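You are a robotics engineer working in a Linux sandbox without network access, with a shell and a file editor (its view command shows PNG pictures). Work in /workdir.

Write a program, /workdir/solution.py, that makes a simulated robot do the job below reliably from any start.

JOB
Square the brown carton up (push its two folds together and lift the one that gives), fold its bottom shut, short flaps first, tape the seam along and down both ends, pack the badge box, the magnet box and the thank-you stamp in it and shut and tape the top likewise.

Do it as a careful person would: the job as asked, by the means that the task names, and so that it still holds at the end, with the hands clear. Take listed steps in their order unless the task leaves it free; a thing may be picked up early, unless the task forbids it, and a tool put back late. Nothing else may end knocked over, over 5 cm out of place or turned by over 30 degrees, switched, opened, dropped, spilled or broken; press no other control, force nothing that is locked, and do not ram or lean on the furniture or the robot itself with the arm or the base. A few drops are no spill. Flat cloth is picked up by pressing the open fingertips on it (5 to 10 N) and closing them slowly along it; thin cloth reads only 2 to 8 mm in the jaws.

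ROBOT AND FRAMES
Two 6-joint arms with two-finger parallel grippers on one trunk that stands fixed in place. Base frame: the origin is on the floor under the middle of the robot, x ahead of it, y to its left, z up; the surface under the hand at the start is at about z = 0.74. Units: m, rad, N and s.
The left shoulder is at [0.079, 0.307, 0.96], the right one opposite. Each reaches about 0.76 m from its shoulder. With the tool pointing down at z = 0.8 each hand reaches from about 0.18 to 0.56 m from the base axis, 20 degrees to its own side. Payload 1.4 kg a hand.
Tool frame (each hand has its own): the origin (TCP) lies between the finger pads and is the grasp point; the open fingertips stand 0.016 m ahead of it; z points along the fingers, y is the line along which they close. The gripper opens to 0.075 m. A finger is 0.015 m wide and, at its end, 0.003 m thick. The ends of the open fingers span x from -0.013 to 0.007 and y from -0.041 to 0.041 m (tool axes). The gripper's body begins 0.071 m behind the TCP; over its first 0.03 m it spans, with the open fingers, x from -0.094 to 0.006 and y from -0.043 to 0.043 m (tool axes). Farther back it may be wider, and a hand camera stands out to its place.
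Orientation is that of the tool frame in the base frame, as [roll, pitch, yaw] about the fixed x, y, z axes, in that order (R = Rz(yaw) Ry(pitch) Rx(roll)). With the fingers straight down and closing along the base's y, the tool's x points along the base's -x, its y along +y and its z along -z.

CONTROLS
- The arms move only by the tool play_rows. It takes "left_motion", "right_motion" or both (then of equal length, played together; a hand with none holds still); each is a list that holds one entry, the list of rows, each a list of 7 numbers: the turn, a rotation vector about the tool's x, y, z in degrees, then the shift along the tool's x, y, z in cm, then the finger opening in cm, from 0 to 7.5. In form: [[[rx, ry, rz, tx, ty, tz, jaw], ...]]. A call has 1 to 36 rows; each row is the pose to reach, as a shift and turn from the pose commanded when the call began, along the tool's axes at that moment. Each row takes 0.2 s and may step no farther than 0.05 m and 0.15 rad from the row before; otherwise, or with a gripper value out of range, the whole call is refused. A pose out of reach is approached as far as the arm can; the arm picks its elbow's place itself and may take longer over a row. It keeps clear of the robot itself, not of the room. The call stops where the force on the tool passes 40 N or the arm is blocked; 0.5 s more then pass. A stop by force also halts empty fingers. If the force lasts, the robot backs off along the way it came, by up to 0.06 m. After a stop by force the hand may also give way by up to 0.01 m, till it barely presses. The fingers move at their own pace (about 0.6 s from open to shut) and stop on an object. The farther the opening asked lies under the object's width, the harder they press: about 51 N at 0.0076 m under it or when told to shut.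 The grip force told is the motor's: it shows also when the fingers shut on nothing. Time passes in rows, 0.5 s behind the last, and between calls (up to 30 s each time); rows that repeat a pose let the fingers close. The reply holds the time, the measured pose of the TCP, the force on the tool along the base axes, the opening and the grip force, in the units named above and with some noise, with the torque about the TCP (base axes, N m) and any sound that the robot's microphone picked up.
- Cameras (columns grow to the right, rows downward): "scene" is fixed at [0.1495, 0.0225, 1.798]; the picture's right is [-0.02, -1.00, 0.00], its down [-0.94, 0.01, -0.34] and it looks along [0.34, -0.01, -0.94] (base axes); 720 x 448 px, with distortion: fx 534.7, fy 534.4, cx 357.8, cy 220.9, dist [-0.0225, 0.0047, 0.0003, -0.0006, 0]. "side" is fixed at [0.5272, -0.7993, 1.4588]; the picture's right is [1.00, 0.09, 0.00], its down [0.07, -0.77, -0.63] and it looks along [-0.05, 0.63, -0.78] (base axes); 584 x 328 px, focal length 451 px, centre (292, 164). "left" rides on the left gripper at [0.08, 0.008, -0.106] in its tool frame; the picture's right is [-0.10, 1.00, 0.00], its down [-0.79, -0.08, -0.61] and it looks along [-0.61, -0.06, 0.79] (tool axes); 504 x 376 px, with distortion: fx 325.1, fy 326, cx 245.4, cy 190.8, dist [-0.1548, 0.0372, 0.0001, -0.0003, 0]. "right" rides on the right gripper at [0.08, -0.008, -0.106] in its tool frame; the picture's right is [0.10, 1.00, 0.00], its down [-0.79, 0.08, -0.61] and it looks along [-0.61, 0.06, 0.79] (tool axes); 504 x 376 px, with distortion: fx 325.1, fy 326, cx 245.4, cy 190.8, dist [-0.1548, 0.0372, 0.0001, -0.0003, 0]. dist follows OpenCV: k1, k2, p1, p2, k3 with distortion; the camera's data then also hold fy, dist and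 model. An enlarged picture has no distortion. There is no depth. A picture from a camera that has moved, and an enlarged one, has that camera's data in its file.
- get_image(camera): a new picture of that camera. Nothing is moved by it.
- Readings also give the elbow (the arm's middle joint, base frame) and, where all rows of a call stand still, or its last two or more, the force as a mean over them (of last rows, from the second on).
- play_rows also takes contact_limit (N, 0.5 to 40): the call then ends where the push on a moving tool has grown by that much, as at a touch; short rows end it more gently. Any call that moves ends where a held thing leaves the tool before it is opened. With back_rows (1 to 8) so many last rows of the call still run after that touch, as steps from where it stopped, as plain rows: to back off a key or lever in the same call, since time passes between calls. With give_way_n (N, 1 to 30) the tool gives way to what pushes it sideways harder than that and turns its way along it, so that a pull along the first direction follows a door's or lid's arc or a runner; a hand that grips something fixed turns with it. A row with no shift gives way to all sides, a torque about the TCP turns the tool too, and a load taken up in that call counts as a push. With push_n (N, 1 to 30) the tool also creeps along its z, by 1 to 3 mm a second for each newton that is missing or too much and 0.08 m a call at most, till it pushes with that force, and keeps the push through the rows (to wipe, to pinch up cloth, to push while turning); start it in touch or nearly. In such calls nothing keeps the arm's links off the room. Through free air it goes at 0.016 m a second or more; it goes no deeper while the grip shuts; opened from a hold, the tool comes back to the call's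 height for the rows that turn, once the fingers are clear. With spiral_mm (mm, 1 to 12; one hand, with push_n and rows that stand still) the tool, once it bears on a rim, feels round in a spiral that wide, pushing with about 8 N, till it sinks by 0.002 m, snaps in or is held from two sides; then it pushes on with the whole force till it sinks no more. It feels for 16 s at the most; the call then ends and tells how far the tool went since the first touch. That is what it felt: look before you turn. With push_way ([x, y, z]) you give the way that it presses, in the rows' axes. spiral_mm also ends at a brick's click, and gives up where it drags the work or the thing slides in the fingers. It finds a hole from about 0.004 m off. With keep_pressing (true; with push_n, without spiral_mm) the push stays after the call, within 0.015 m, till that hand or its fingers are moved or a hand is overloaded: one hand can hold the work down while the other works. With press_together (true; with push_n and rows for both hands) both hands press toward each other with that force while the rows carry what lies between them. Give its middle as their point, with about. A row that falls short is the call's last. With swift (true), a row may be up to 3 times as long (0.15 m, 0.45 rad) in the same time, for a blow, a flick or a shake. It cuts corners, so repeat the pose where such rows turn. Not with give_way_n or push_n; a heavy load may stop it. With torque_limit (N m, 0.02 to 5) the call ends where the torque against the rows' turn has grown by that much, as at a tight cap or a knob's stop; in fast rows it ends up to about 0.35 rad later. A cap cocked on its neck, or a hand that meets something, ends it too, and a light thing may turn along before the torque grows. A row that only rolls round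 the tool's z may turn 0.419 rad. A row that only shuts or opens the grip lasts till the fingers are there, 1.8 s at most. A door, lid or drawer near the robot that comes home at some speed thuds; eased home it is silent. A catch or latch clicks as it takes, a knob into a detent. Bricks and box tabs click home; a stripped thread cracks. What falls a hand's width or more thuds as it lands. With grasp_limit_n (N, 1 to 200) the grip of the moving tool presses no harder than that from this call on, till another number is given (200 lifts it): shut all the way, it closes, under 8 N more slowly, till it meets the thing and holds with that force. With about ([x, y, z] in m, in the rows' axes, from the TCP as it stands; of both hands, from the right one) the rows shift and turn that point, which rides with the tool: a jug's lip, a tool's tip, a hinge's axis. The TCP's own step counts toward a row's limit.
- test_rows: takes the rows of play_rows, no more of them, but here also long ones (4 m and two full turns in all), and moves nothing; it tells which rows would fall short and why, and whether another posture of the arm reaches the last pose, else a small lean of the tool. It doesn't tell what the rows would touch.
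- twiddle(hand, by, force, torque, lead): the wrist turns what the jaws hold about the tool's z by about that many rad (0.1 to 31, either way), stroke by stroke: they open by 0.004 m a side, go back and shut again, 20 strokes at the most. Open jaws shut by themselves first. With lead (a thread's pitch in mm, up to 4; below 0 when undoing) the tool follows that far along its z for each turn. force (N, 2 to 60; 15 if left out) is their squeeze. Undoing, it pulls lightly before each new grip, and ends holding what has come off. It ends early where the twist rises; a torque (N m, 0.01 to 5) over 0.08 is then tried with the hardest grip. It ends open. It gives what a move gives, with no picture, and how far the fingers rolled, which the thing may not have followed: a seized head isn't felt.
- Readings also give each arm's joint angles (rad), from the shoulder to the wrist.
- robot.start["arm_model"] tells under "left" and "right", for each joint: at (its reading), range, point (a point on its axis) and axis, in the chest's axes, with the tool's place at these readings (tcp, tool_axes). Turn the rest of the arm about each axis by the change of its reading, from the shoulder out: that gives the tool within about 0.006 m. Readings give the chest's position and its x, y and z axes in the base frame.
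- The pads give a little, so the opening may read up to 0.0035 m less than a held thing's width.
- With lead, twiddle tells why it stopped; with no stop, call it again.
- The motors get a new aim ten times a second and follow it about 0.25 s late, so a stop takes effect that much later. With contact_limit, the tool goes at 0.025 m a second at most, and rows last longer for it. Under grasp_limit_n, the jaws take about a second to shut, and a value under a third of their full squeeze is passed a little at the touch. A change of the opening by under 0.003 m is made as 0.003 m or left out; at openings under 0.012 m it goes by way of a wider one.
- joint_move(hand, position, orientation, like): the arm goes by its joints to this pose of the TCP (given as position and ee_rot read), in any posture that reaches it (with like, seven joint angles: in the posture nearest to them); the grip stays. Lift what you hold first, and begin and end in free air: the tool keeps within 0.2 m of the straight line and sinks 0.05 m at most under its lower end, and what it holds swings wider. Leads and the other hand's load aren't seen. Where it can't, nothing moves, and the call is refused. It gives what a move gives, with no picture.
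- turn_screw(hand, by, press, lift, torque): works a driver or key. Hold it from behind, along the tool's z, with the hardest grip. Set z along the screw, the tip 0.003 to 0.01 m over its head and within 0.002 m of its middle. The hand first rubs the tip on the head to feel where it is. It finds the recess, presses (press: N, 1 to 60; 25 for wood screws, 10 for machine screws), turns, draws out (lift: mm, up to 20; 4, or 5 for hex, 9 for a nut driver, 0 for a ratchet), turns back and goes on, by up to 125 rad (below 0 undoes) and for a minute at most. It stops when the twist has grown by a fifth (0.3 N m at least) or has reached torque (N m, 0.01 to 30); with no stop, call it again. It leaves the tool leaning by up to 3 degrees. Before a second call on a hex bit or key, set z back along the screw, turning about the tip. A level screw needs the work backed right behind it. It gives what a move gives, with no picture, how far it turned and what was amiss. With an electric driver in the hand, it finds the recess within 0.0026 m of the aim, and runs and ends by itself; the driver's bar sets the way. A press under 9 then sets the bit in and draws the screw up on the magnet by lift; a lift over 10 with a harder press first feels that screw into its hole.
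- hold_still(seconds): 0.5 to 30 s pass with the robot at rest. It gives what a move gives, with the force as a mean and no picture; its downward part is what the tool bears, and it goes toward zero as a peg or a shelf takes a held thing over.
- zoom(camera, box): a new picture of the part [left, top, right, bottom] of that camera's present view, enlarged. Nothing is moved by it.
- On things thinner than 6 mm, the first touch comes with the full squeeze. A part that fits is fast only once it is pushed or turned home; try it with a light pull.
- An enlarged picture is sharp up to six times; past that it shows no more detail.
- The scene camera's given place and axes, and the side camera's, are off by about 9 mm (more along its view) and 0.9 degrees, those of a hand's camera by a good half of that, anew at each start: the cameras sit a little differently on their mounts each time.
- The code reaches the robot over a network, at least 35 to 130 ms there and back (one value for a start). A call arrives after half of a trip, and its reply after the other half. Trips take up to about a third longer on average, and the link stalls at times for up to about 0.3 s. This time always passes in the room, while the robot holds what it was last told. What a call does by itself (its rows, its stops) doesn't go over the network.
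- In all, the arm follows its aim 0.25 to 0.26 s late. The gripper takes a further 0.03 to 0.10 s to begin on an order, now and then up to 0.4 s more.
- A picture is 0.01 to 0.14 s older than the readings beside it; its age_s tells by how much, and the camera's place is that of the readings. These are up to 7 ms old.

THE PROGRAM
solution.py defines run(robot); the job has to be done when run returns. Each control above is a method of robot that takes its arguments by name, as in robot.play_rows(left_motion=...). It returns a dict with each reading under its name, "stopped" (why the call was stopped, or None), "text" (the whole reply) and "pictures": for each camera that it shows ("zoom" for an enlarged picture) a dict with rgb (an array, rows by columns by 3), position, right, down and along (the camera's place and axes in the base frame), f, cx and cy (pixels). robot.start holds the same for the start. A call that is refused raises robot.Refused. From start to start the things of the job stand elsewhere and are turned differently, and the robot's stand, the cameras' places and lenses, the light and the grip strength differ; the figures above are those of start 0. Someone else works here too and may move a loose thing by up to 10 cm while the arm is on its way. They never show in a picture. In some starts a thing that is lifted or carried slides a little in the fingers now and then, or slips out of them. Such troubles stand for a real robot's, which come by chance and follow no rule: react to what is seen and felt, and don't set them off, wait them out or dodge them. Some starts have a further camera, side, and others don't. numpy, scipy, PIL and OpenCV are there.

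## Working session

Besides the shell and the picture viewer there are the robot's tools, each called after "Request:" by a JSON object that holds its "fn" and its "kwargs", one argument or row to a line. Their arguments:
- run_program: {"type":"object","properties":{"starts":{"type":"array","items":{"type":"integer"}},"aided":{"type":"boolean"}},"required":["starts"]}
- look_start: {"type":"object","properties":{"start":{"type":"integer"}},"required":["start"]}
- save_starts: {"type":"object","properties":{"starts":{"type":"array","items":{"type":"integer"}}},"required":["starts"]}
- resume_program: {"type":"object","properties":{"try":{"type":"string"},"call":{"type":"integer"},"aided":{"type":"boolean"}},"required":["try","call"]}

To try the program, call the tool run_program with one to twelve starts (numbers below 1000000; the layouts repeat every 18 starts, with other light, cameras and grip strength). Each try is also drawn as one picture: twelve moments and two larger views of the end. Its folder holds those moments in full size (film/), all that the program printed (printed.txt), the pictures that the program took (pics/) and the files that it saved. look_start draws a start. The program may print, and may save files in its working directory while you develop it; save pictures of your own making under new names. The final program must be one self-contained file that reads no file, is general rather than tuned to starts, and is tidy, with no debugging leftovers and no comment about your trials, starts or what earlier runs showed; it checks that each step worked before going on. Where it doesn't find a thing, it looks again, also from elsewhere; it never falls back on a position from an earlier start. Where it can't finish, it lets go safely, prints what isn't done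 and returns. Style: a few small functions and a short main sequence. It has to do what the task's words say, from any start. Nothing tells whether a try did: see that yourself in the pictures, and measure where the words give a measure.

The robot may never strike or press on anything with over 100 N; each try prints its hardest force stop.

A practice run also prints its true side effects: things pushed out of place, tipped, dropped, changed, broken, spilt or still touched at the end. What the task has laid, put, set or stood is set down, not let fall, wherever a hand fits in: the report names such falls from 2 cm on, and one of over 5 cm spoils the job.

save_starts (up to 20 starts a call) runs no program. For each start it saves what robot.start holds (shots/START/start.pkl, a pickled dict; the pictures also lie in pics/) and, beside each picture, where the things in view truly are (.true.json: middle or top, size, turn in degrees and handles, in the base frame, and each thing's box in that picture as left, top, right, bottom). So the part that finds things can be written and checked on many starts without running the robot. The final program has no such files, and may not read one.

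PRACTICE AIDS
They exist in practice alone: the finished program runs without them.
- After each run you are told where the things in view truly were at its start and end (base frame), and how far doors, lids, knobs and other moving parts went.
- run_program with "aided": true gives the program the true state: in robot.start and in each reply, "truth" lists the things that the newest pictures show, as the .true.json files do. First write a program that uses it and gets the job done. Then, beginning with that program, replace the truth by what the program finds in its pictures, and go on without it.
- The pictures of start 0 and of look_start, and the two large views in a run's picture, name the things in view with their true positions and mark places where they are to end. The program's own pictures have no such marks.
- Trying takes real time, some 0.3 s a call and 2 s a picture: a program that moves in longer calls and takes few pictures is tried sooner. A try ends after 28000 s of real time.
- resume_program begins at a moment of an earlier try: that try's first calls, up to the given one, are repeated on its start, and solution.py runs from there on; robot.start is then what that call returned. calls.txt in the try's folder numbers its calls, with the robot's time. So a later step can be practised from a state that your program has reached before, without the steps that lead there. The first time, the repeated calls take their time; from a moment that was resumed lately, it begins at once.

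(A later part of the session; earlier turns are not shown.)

View /workdir/v/e1.png

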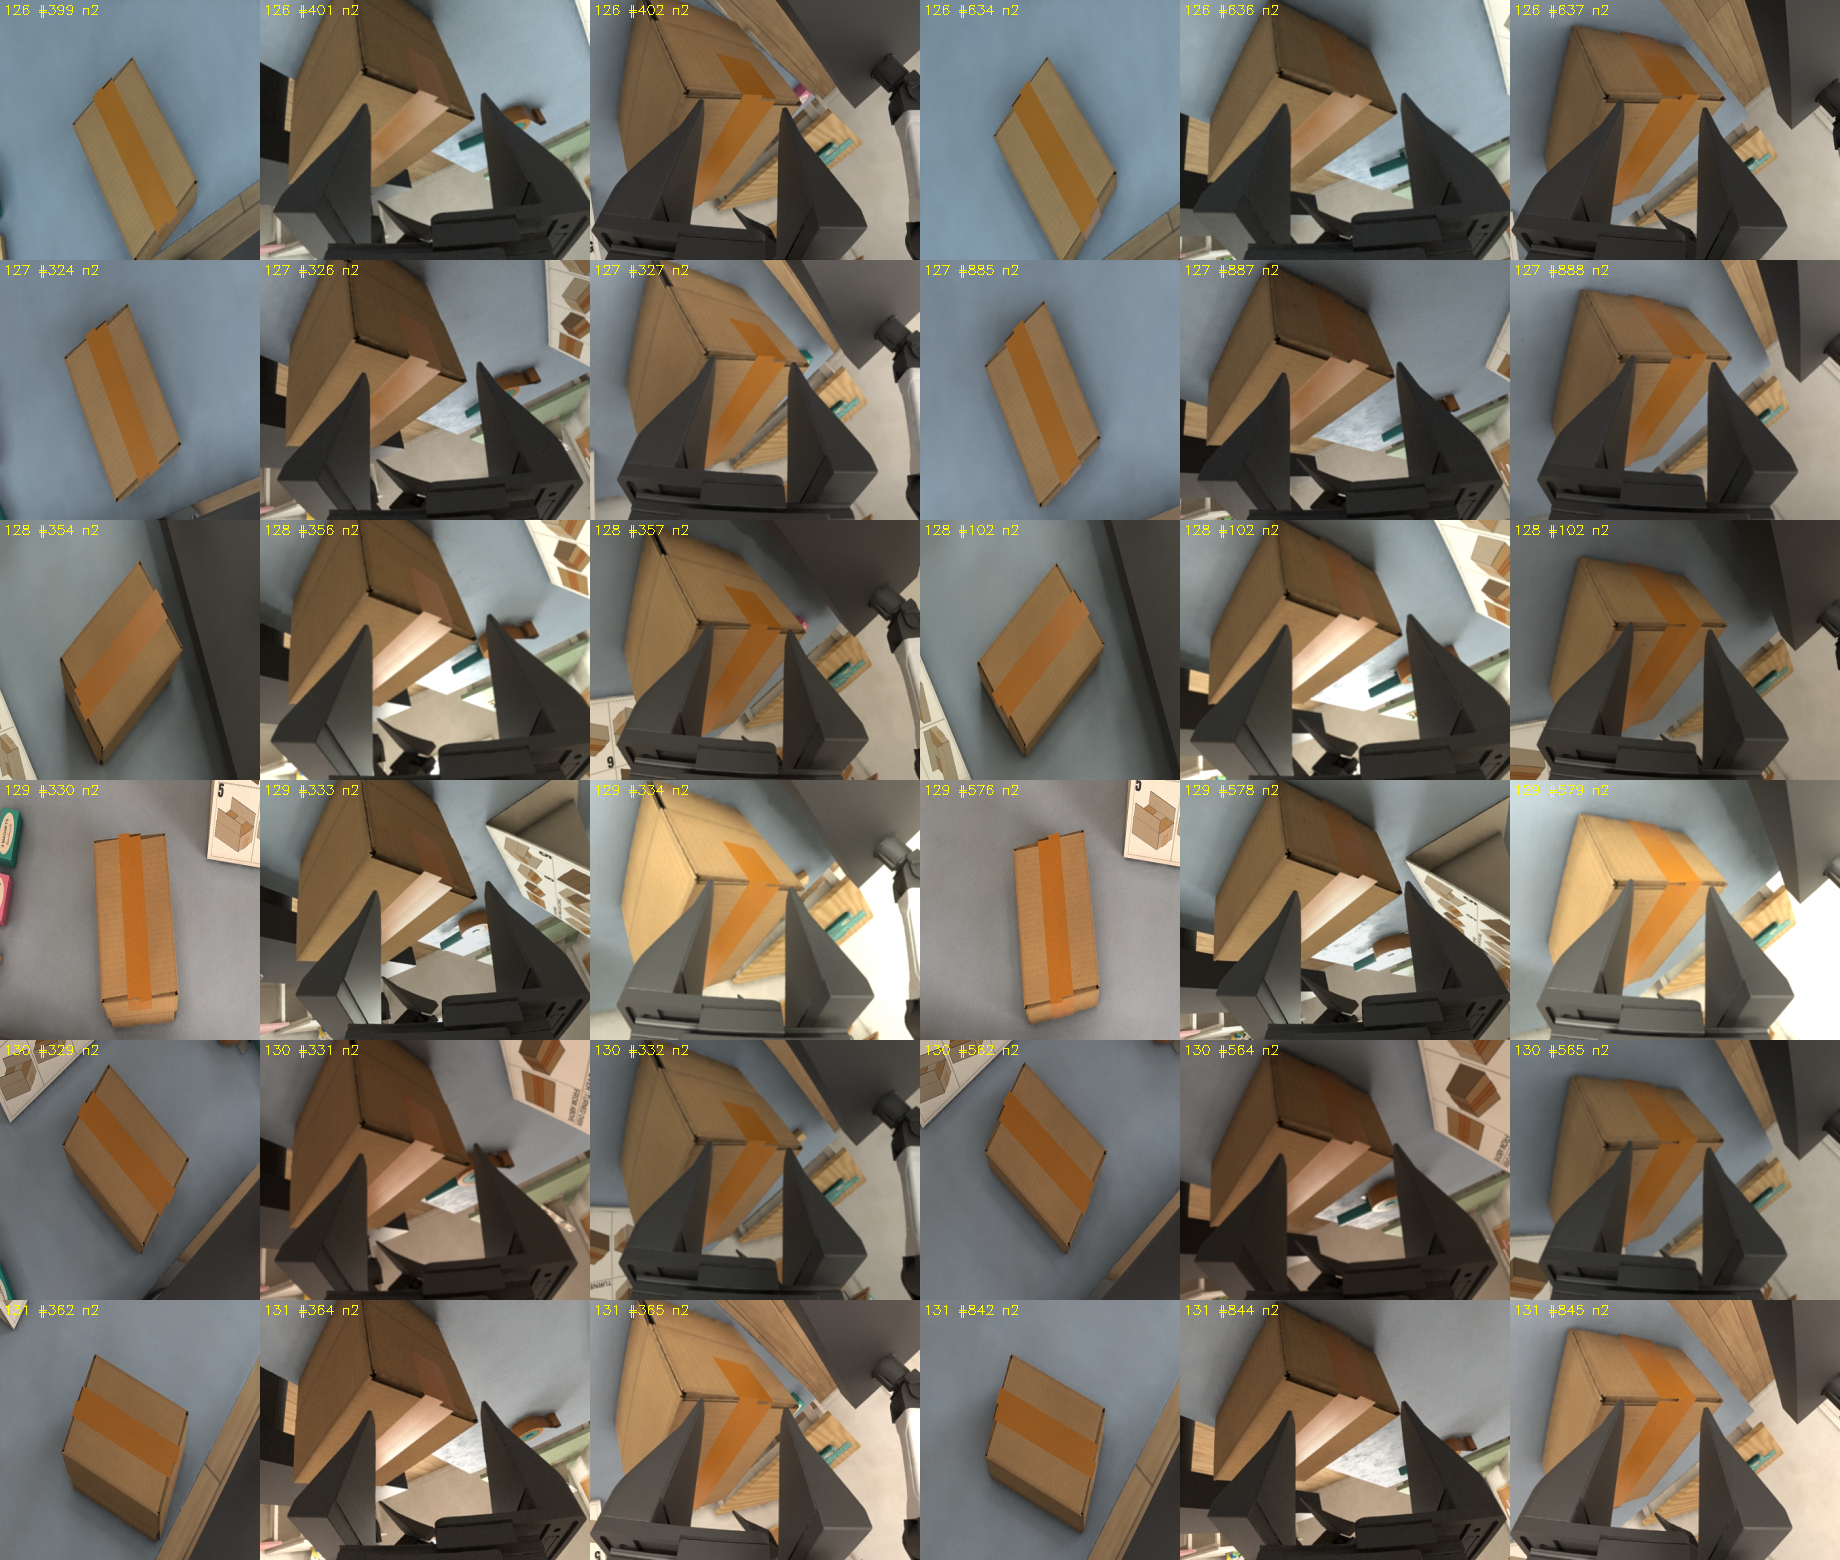

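View /workdir/v/e2.png

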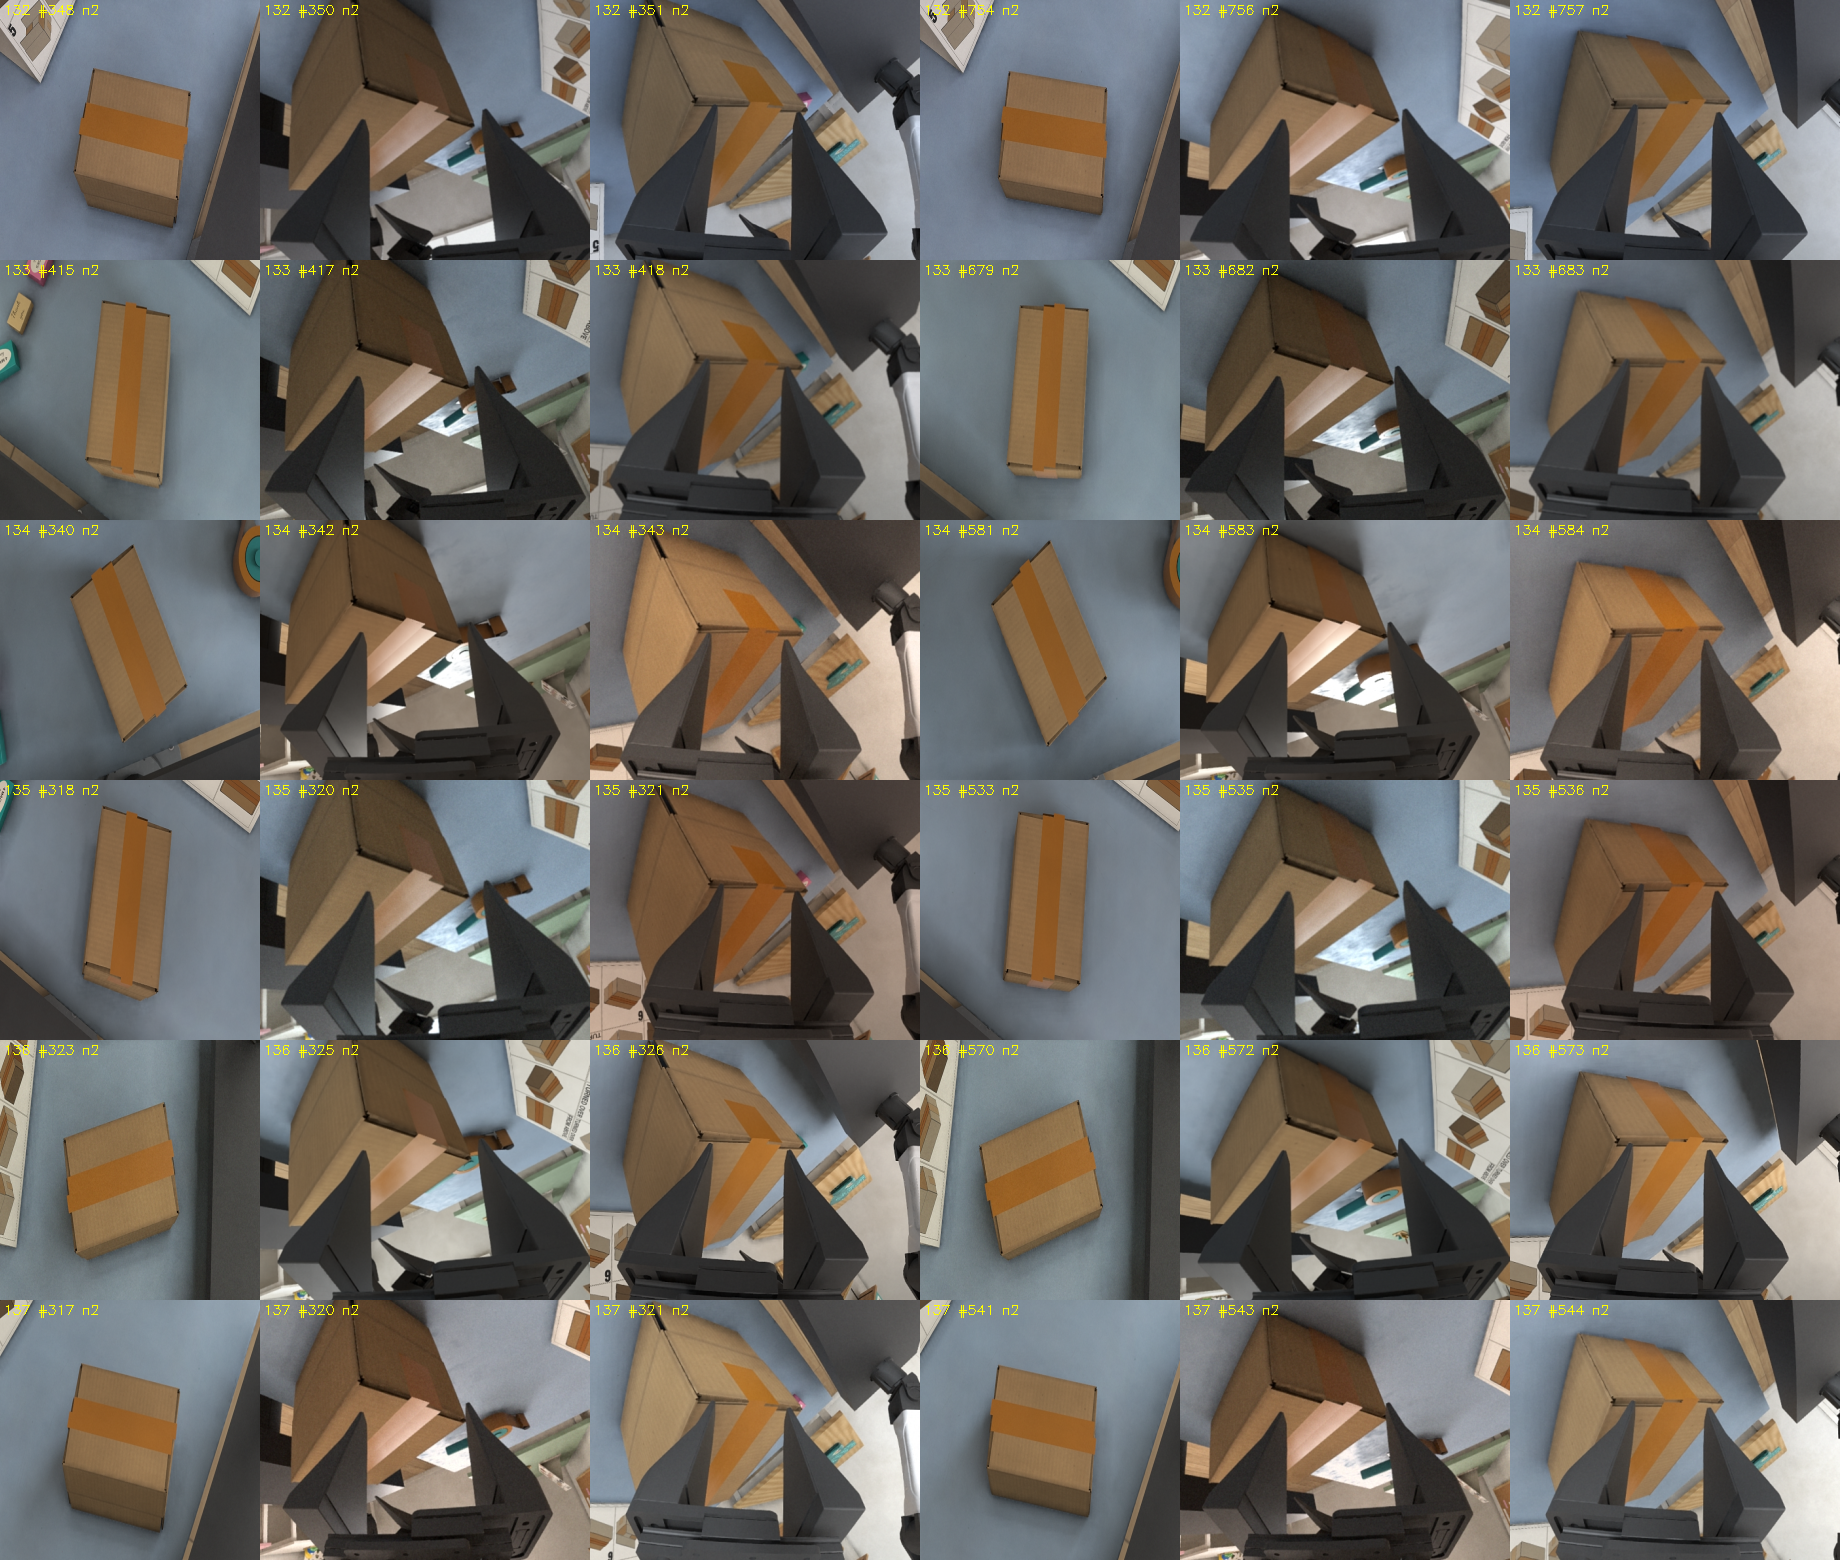

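View /workdir/v/e3.png

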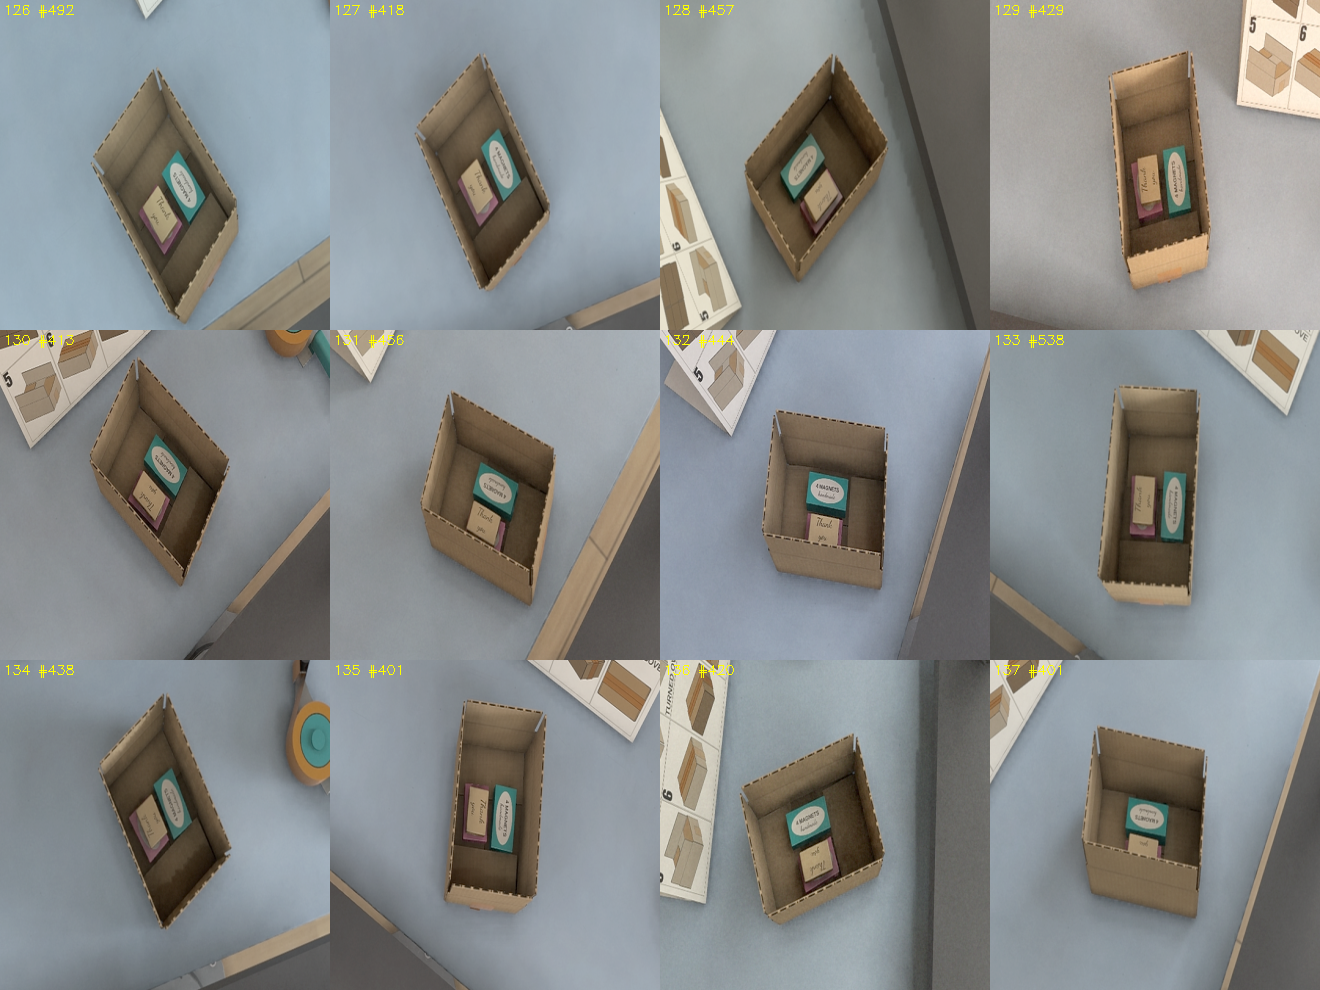

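```bash
cd /workdir && cmp solution.py /tmp/solution_final_154.py && echo same && python3 -m py_compile solution.py && echo compiles && wc -l solution.py && grep -nE "open\(|truth|pickle|imwrite|imread|np\.(save|load)" solution.py | head; ls -dt */ | head -20; ls -d */*131* *131* 2>/dev/null
```

```text
same
compiles
1877 solution.py
1729:def stands_open(rig, place):
1743:        elif stands_open(rig, place):
__pycache__/
v/
runs/
dev/
src/
shots/
pics/
start0/
runs/131_start84
runs/154_start131
```

```bash
cd /workdir && ls runs/154_start131 runs/154_start131/film && tail -25 runs/154_start131/printed.txt
```

```text
runs/154_start131:
calls.txt
film
film.png
pics
printed.txt
solution.py

runs/154_start131/film:
00_0s.png
01_226s.png
02_616s.png
03_896s.png
04_957s.png
05_1018s.png
06_1071s.png
07_1081s.png
08_1139s.png
09_1203s.png
10_1214s.png
11_1413s.png
tape: stopped in row 7 (right hand): the held thing left the tool; the commanded pose is now the measured one
tape: stopped in row 8 (right hand): the held thing left the tool; the commanded pose is now the measured one
The carton is packed and taped shut.
```

View /workdir/runs/154_start131/film.png

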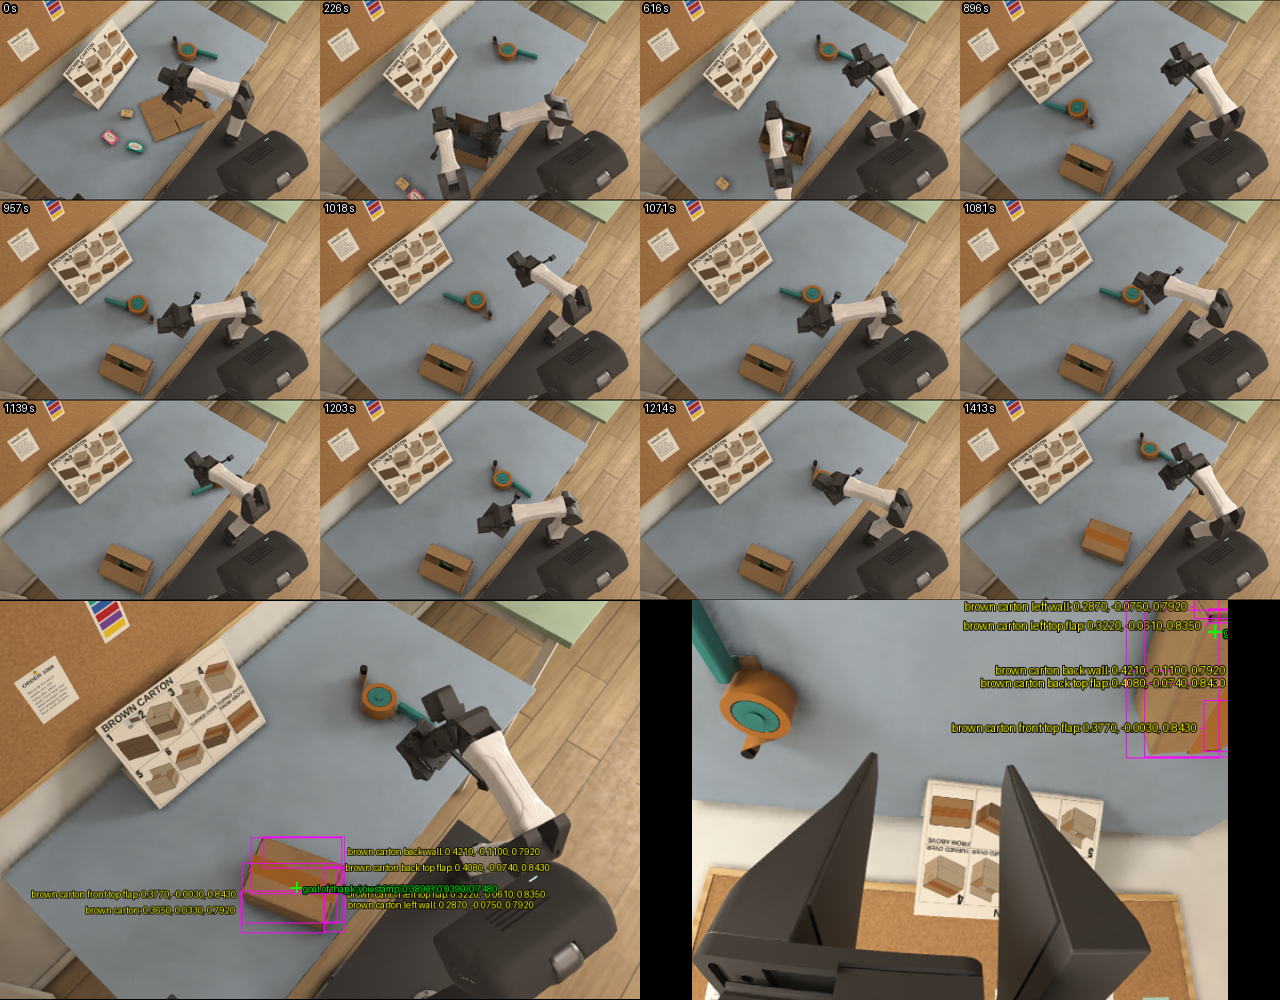

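```bash
cd /workdir && cmp solution.py runs/154_start131/solution.py && echo "same as tried"; for s in $(seq 126 137); do echo "== $s"; cat runs/154_start$s/printed.txt; done
```

```text
same as tried
== 126
clear_table: the thank-you stamp is not in the fingers
clear_table: stopped in row 7 (left hand): the held thing left the tool; the commanded pose is now the measured one
The carton is packed and taped shut.
== 127
tape: the roller does not follow the carton
tape: stopped in row 8 (right hand): the held thing left the tool; the commanded pose is now the measured one
The carton is packed and taped shut.
== 128
clear_table: the thank-you stamp is not in the fingers
clear_table: stopped in row 6 (left hand): the held thing left the tool; the commanded pose is now the measured one
tape: stopped in row 5 (right hand): the held thing left the tool; the commanded pose is now the measured one
tape: stopped in row 5 (right hand): the held thing left the tool; the commanded pose is now the measured one
tape: stopped in row 9 (right hand): the held thing left the tool; the commanded pose is now the measured one
The carton is packed and taped shut.
== 129
The carton is packed and taped shut.
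== 130
The carton is packed and taped shut.
== 131
tape: stopped in row 7 (right hand): the held thing left the tool; the commanded pose is now the measured one
tape: stopped in row 8 (right hand): the held thing left the tool; the commanded pose is now the measured one
The carton is packed and taped shut.
== 132
tape: stopped in row 1 (right hand): the held thing left the tool; the commanded pose is now the measured one
The carton is packed and taped shut.
== 133
tape: stopped in row 6 (right hand): the held thing left the tool; the commanded pose is now the measured one
pack: stopped in row 5 (left hand): the held thing left the tool; the commanded pose is now the measured one
The carton is packed and taped shut.
== 134
The carton is packed and taped shut.
== 135
The carton is packed and taped shut.
== 136
The carton is packed and taped shut.
== 137
The carton is packed and taped shut.
```

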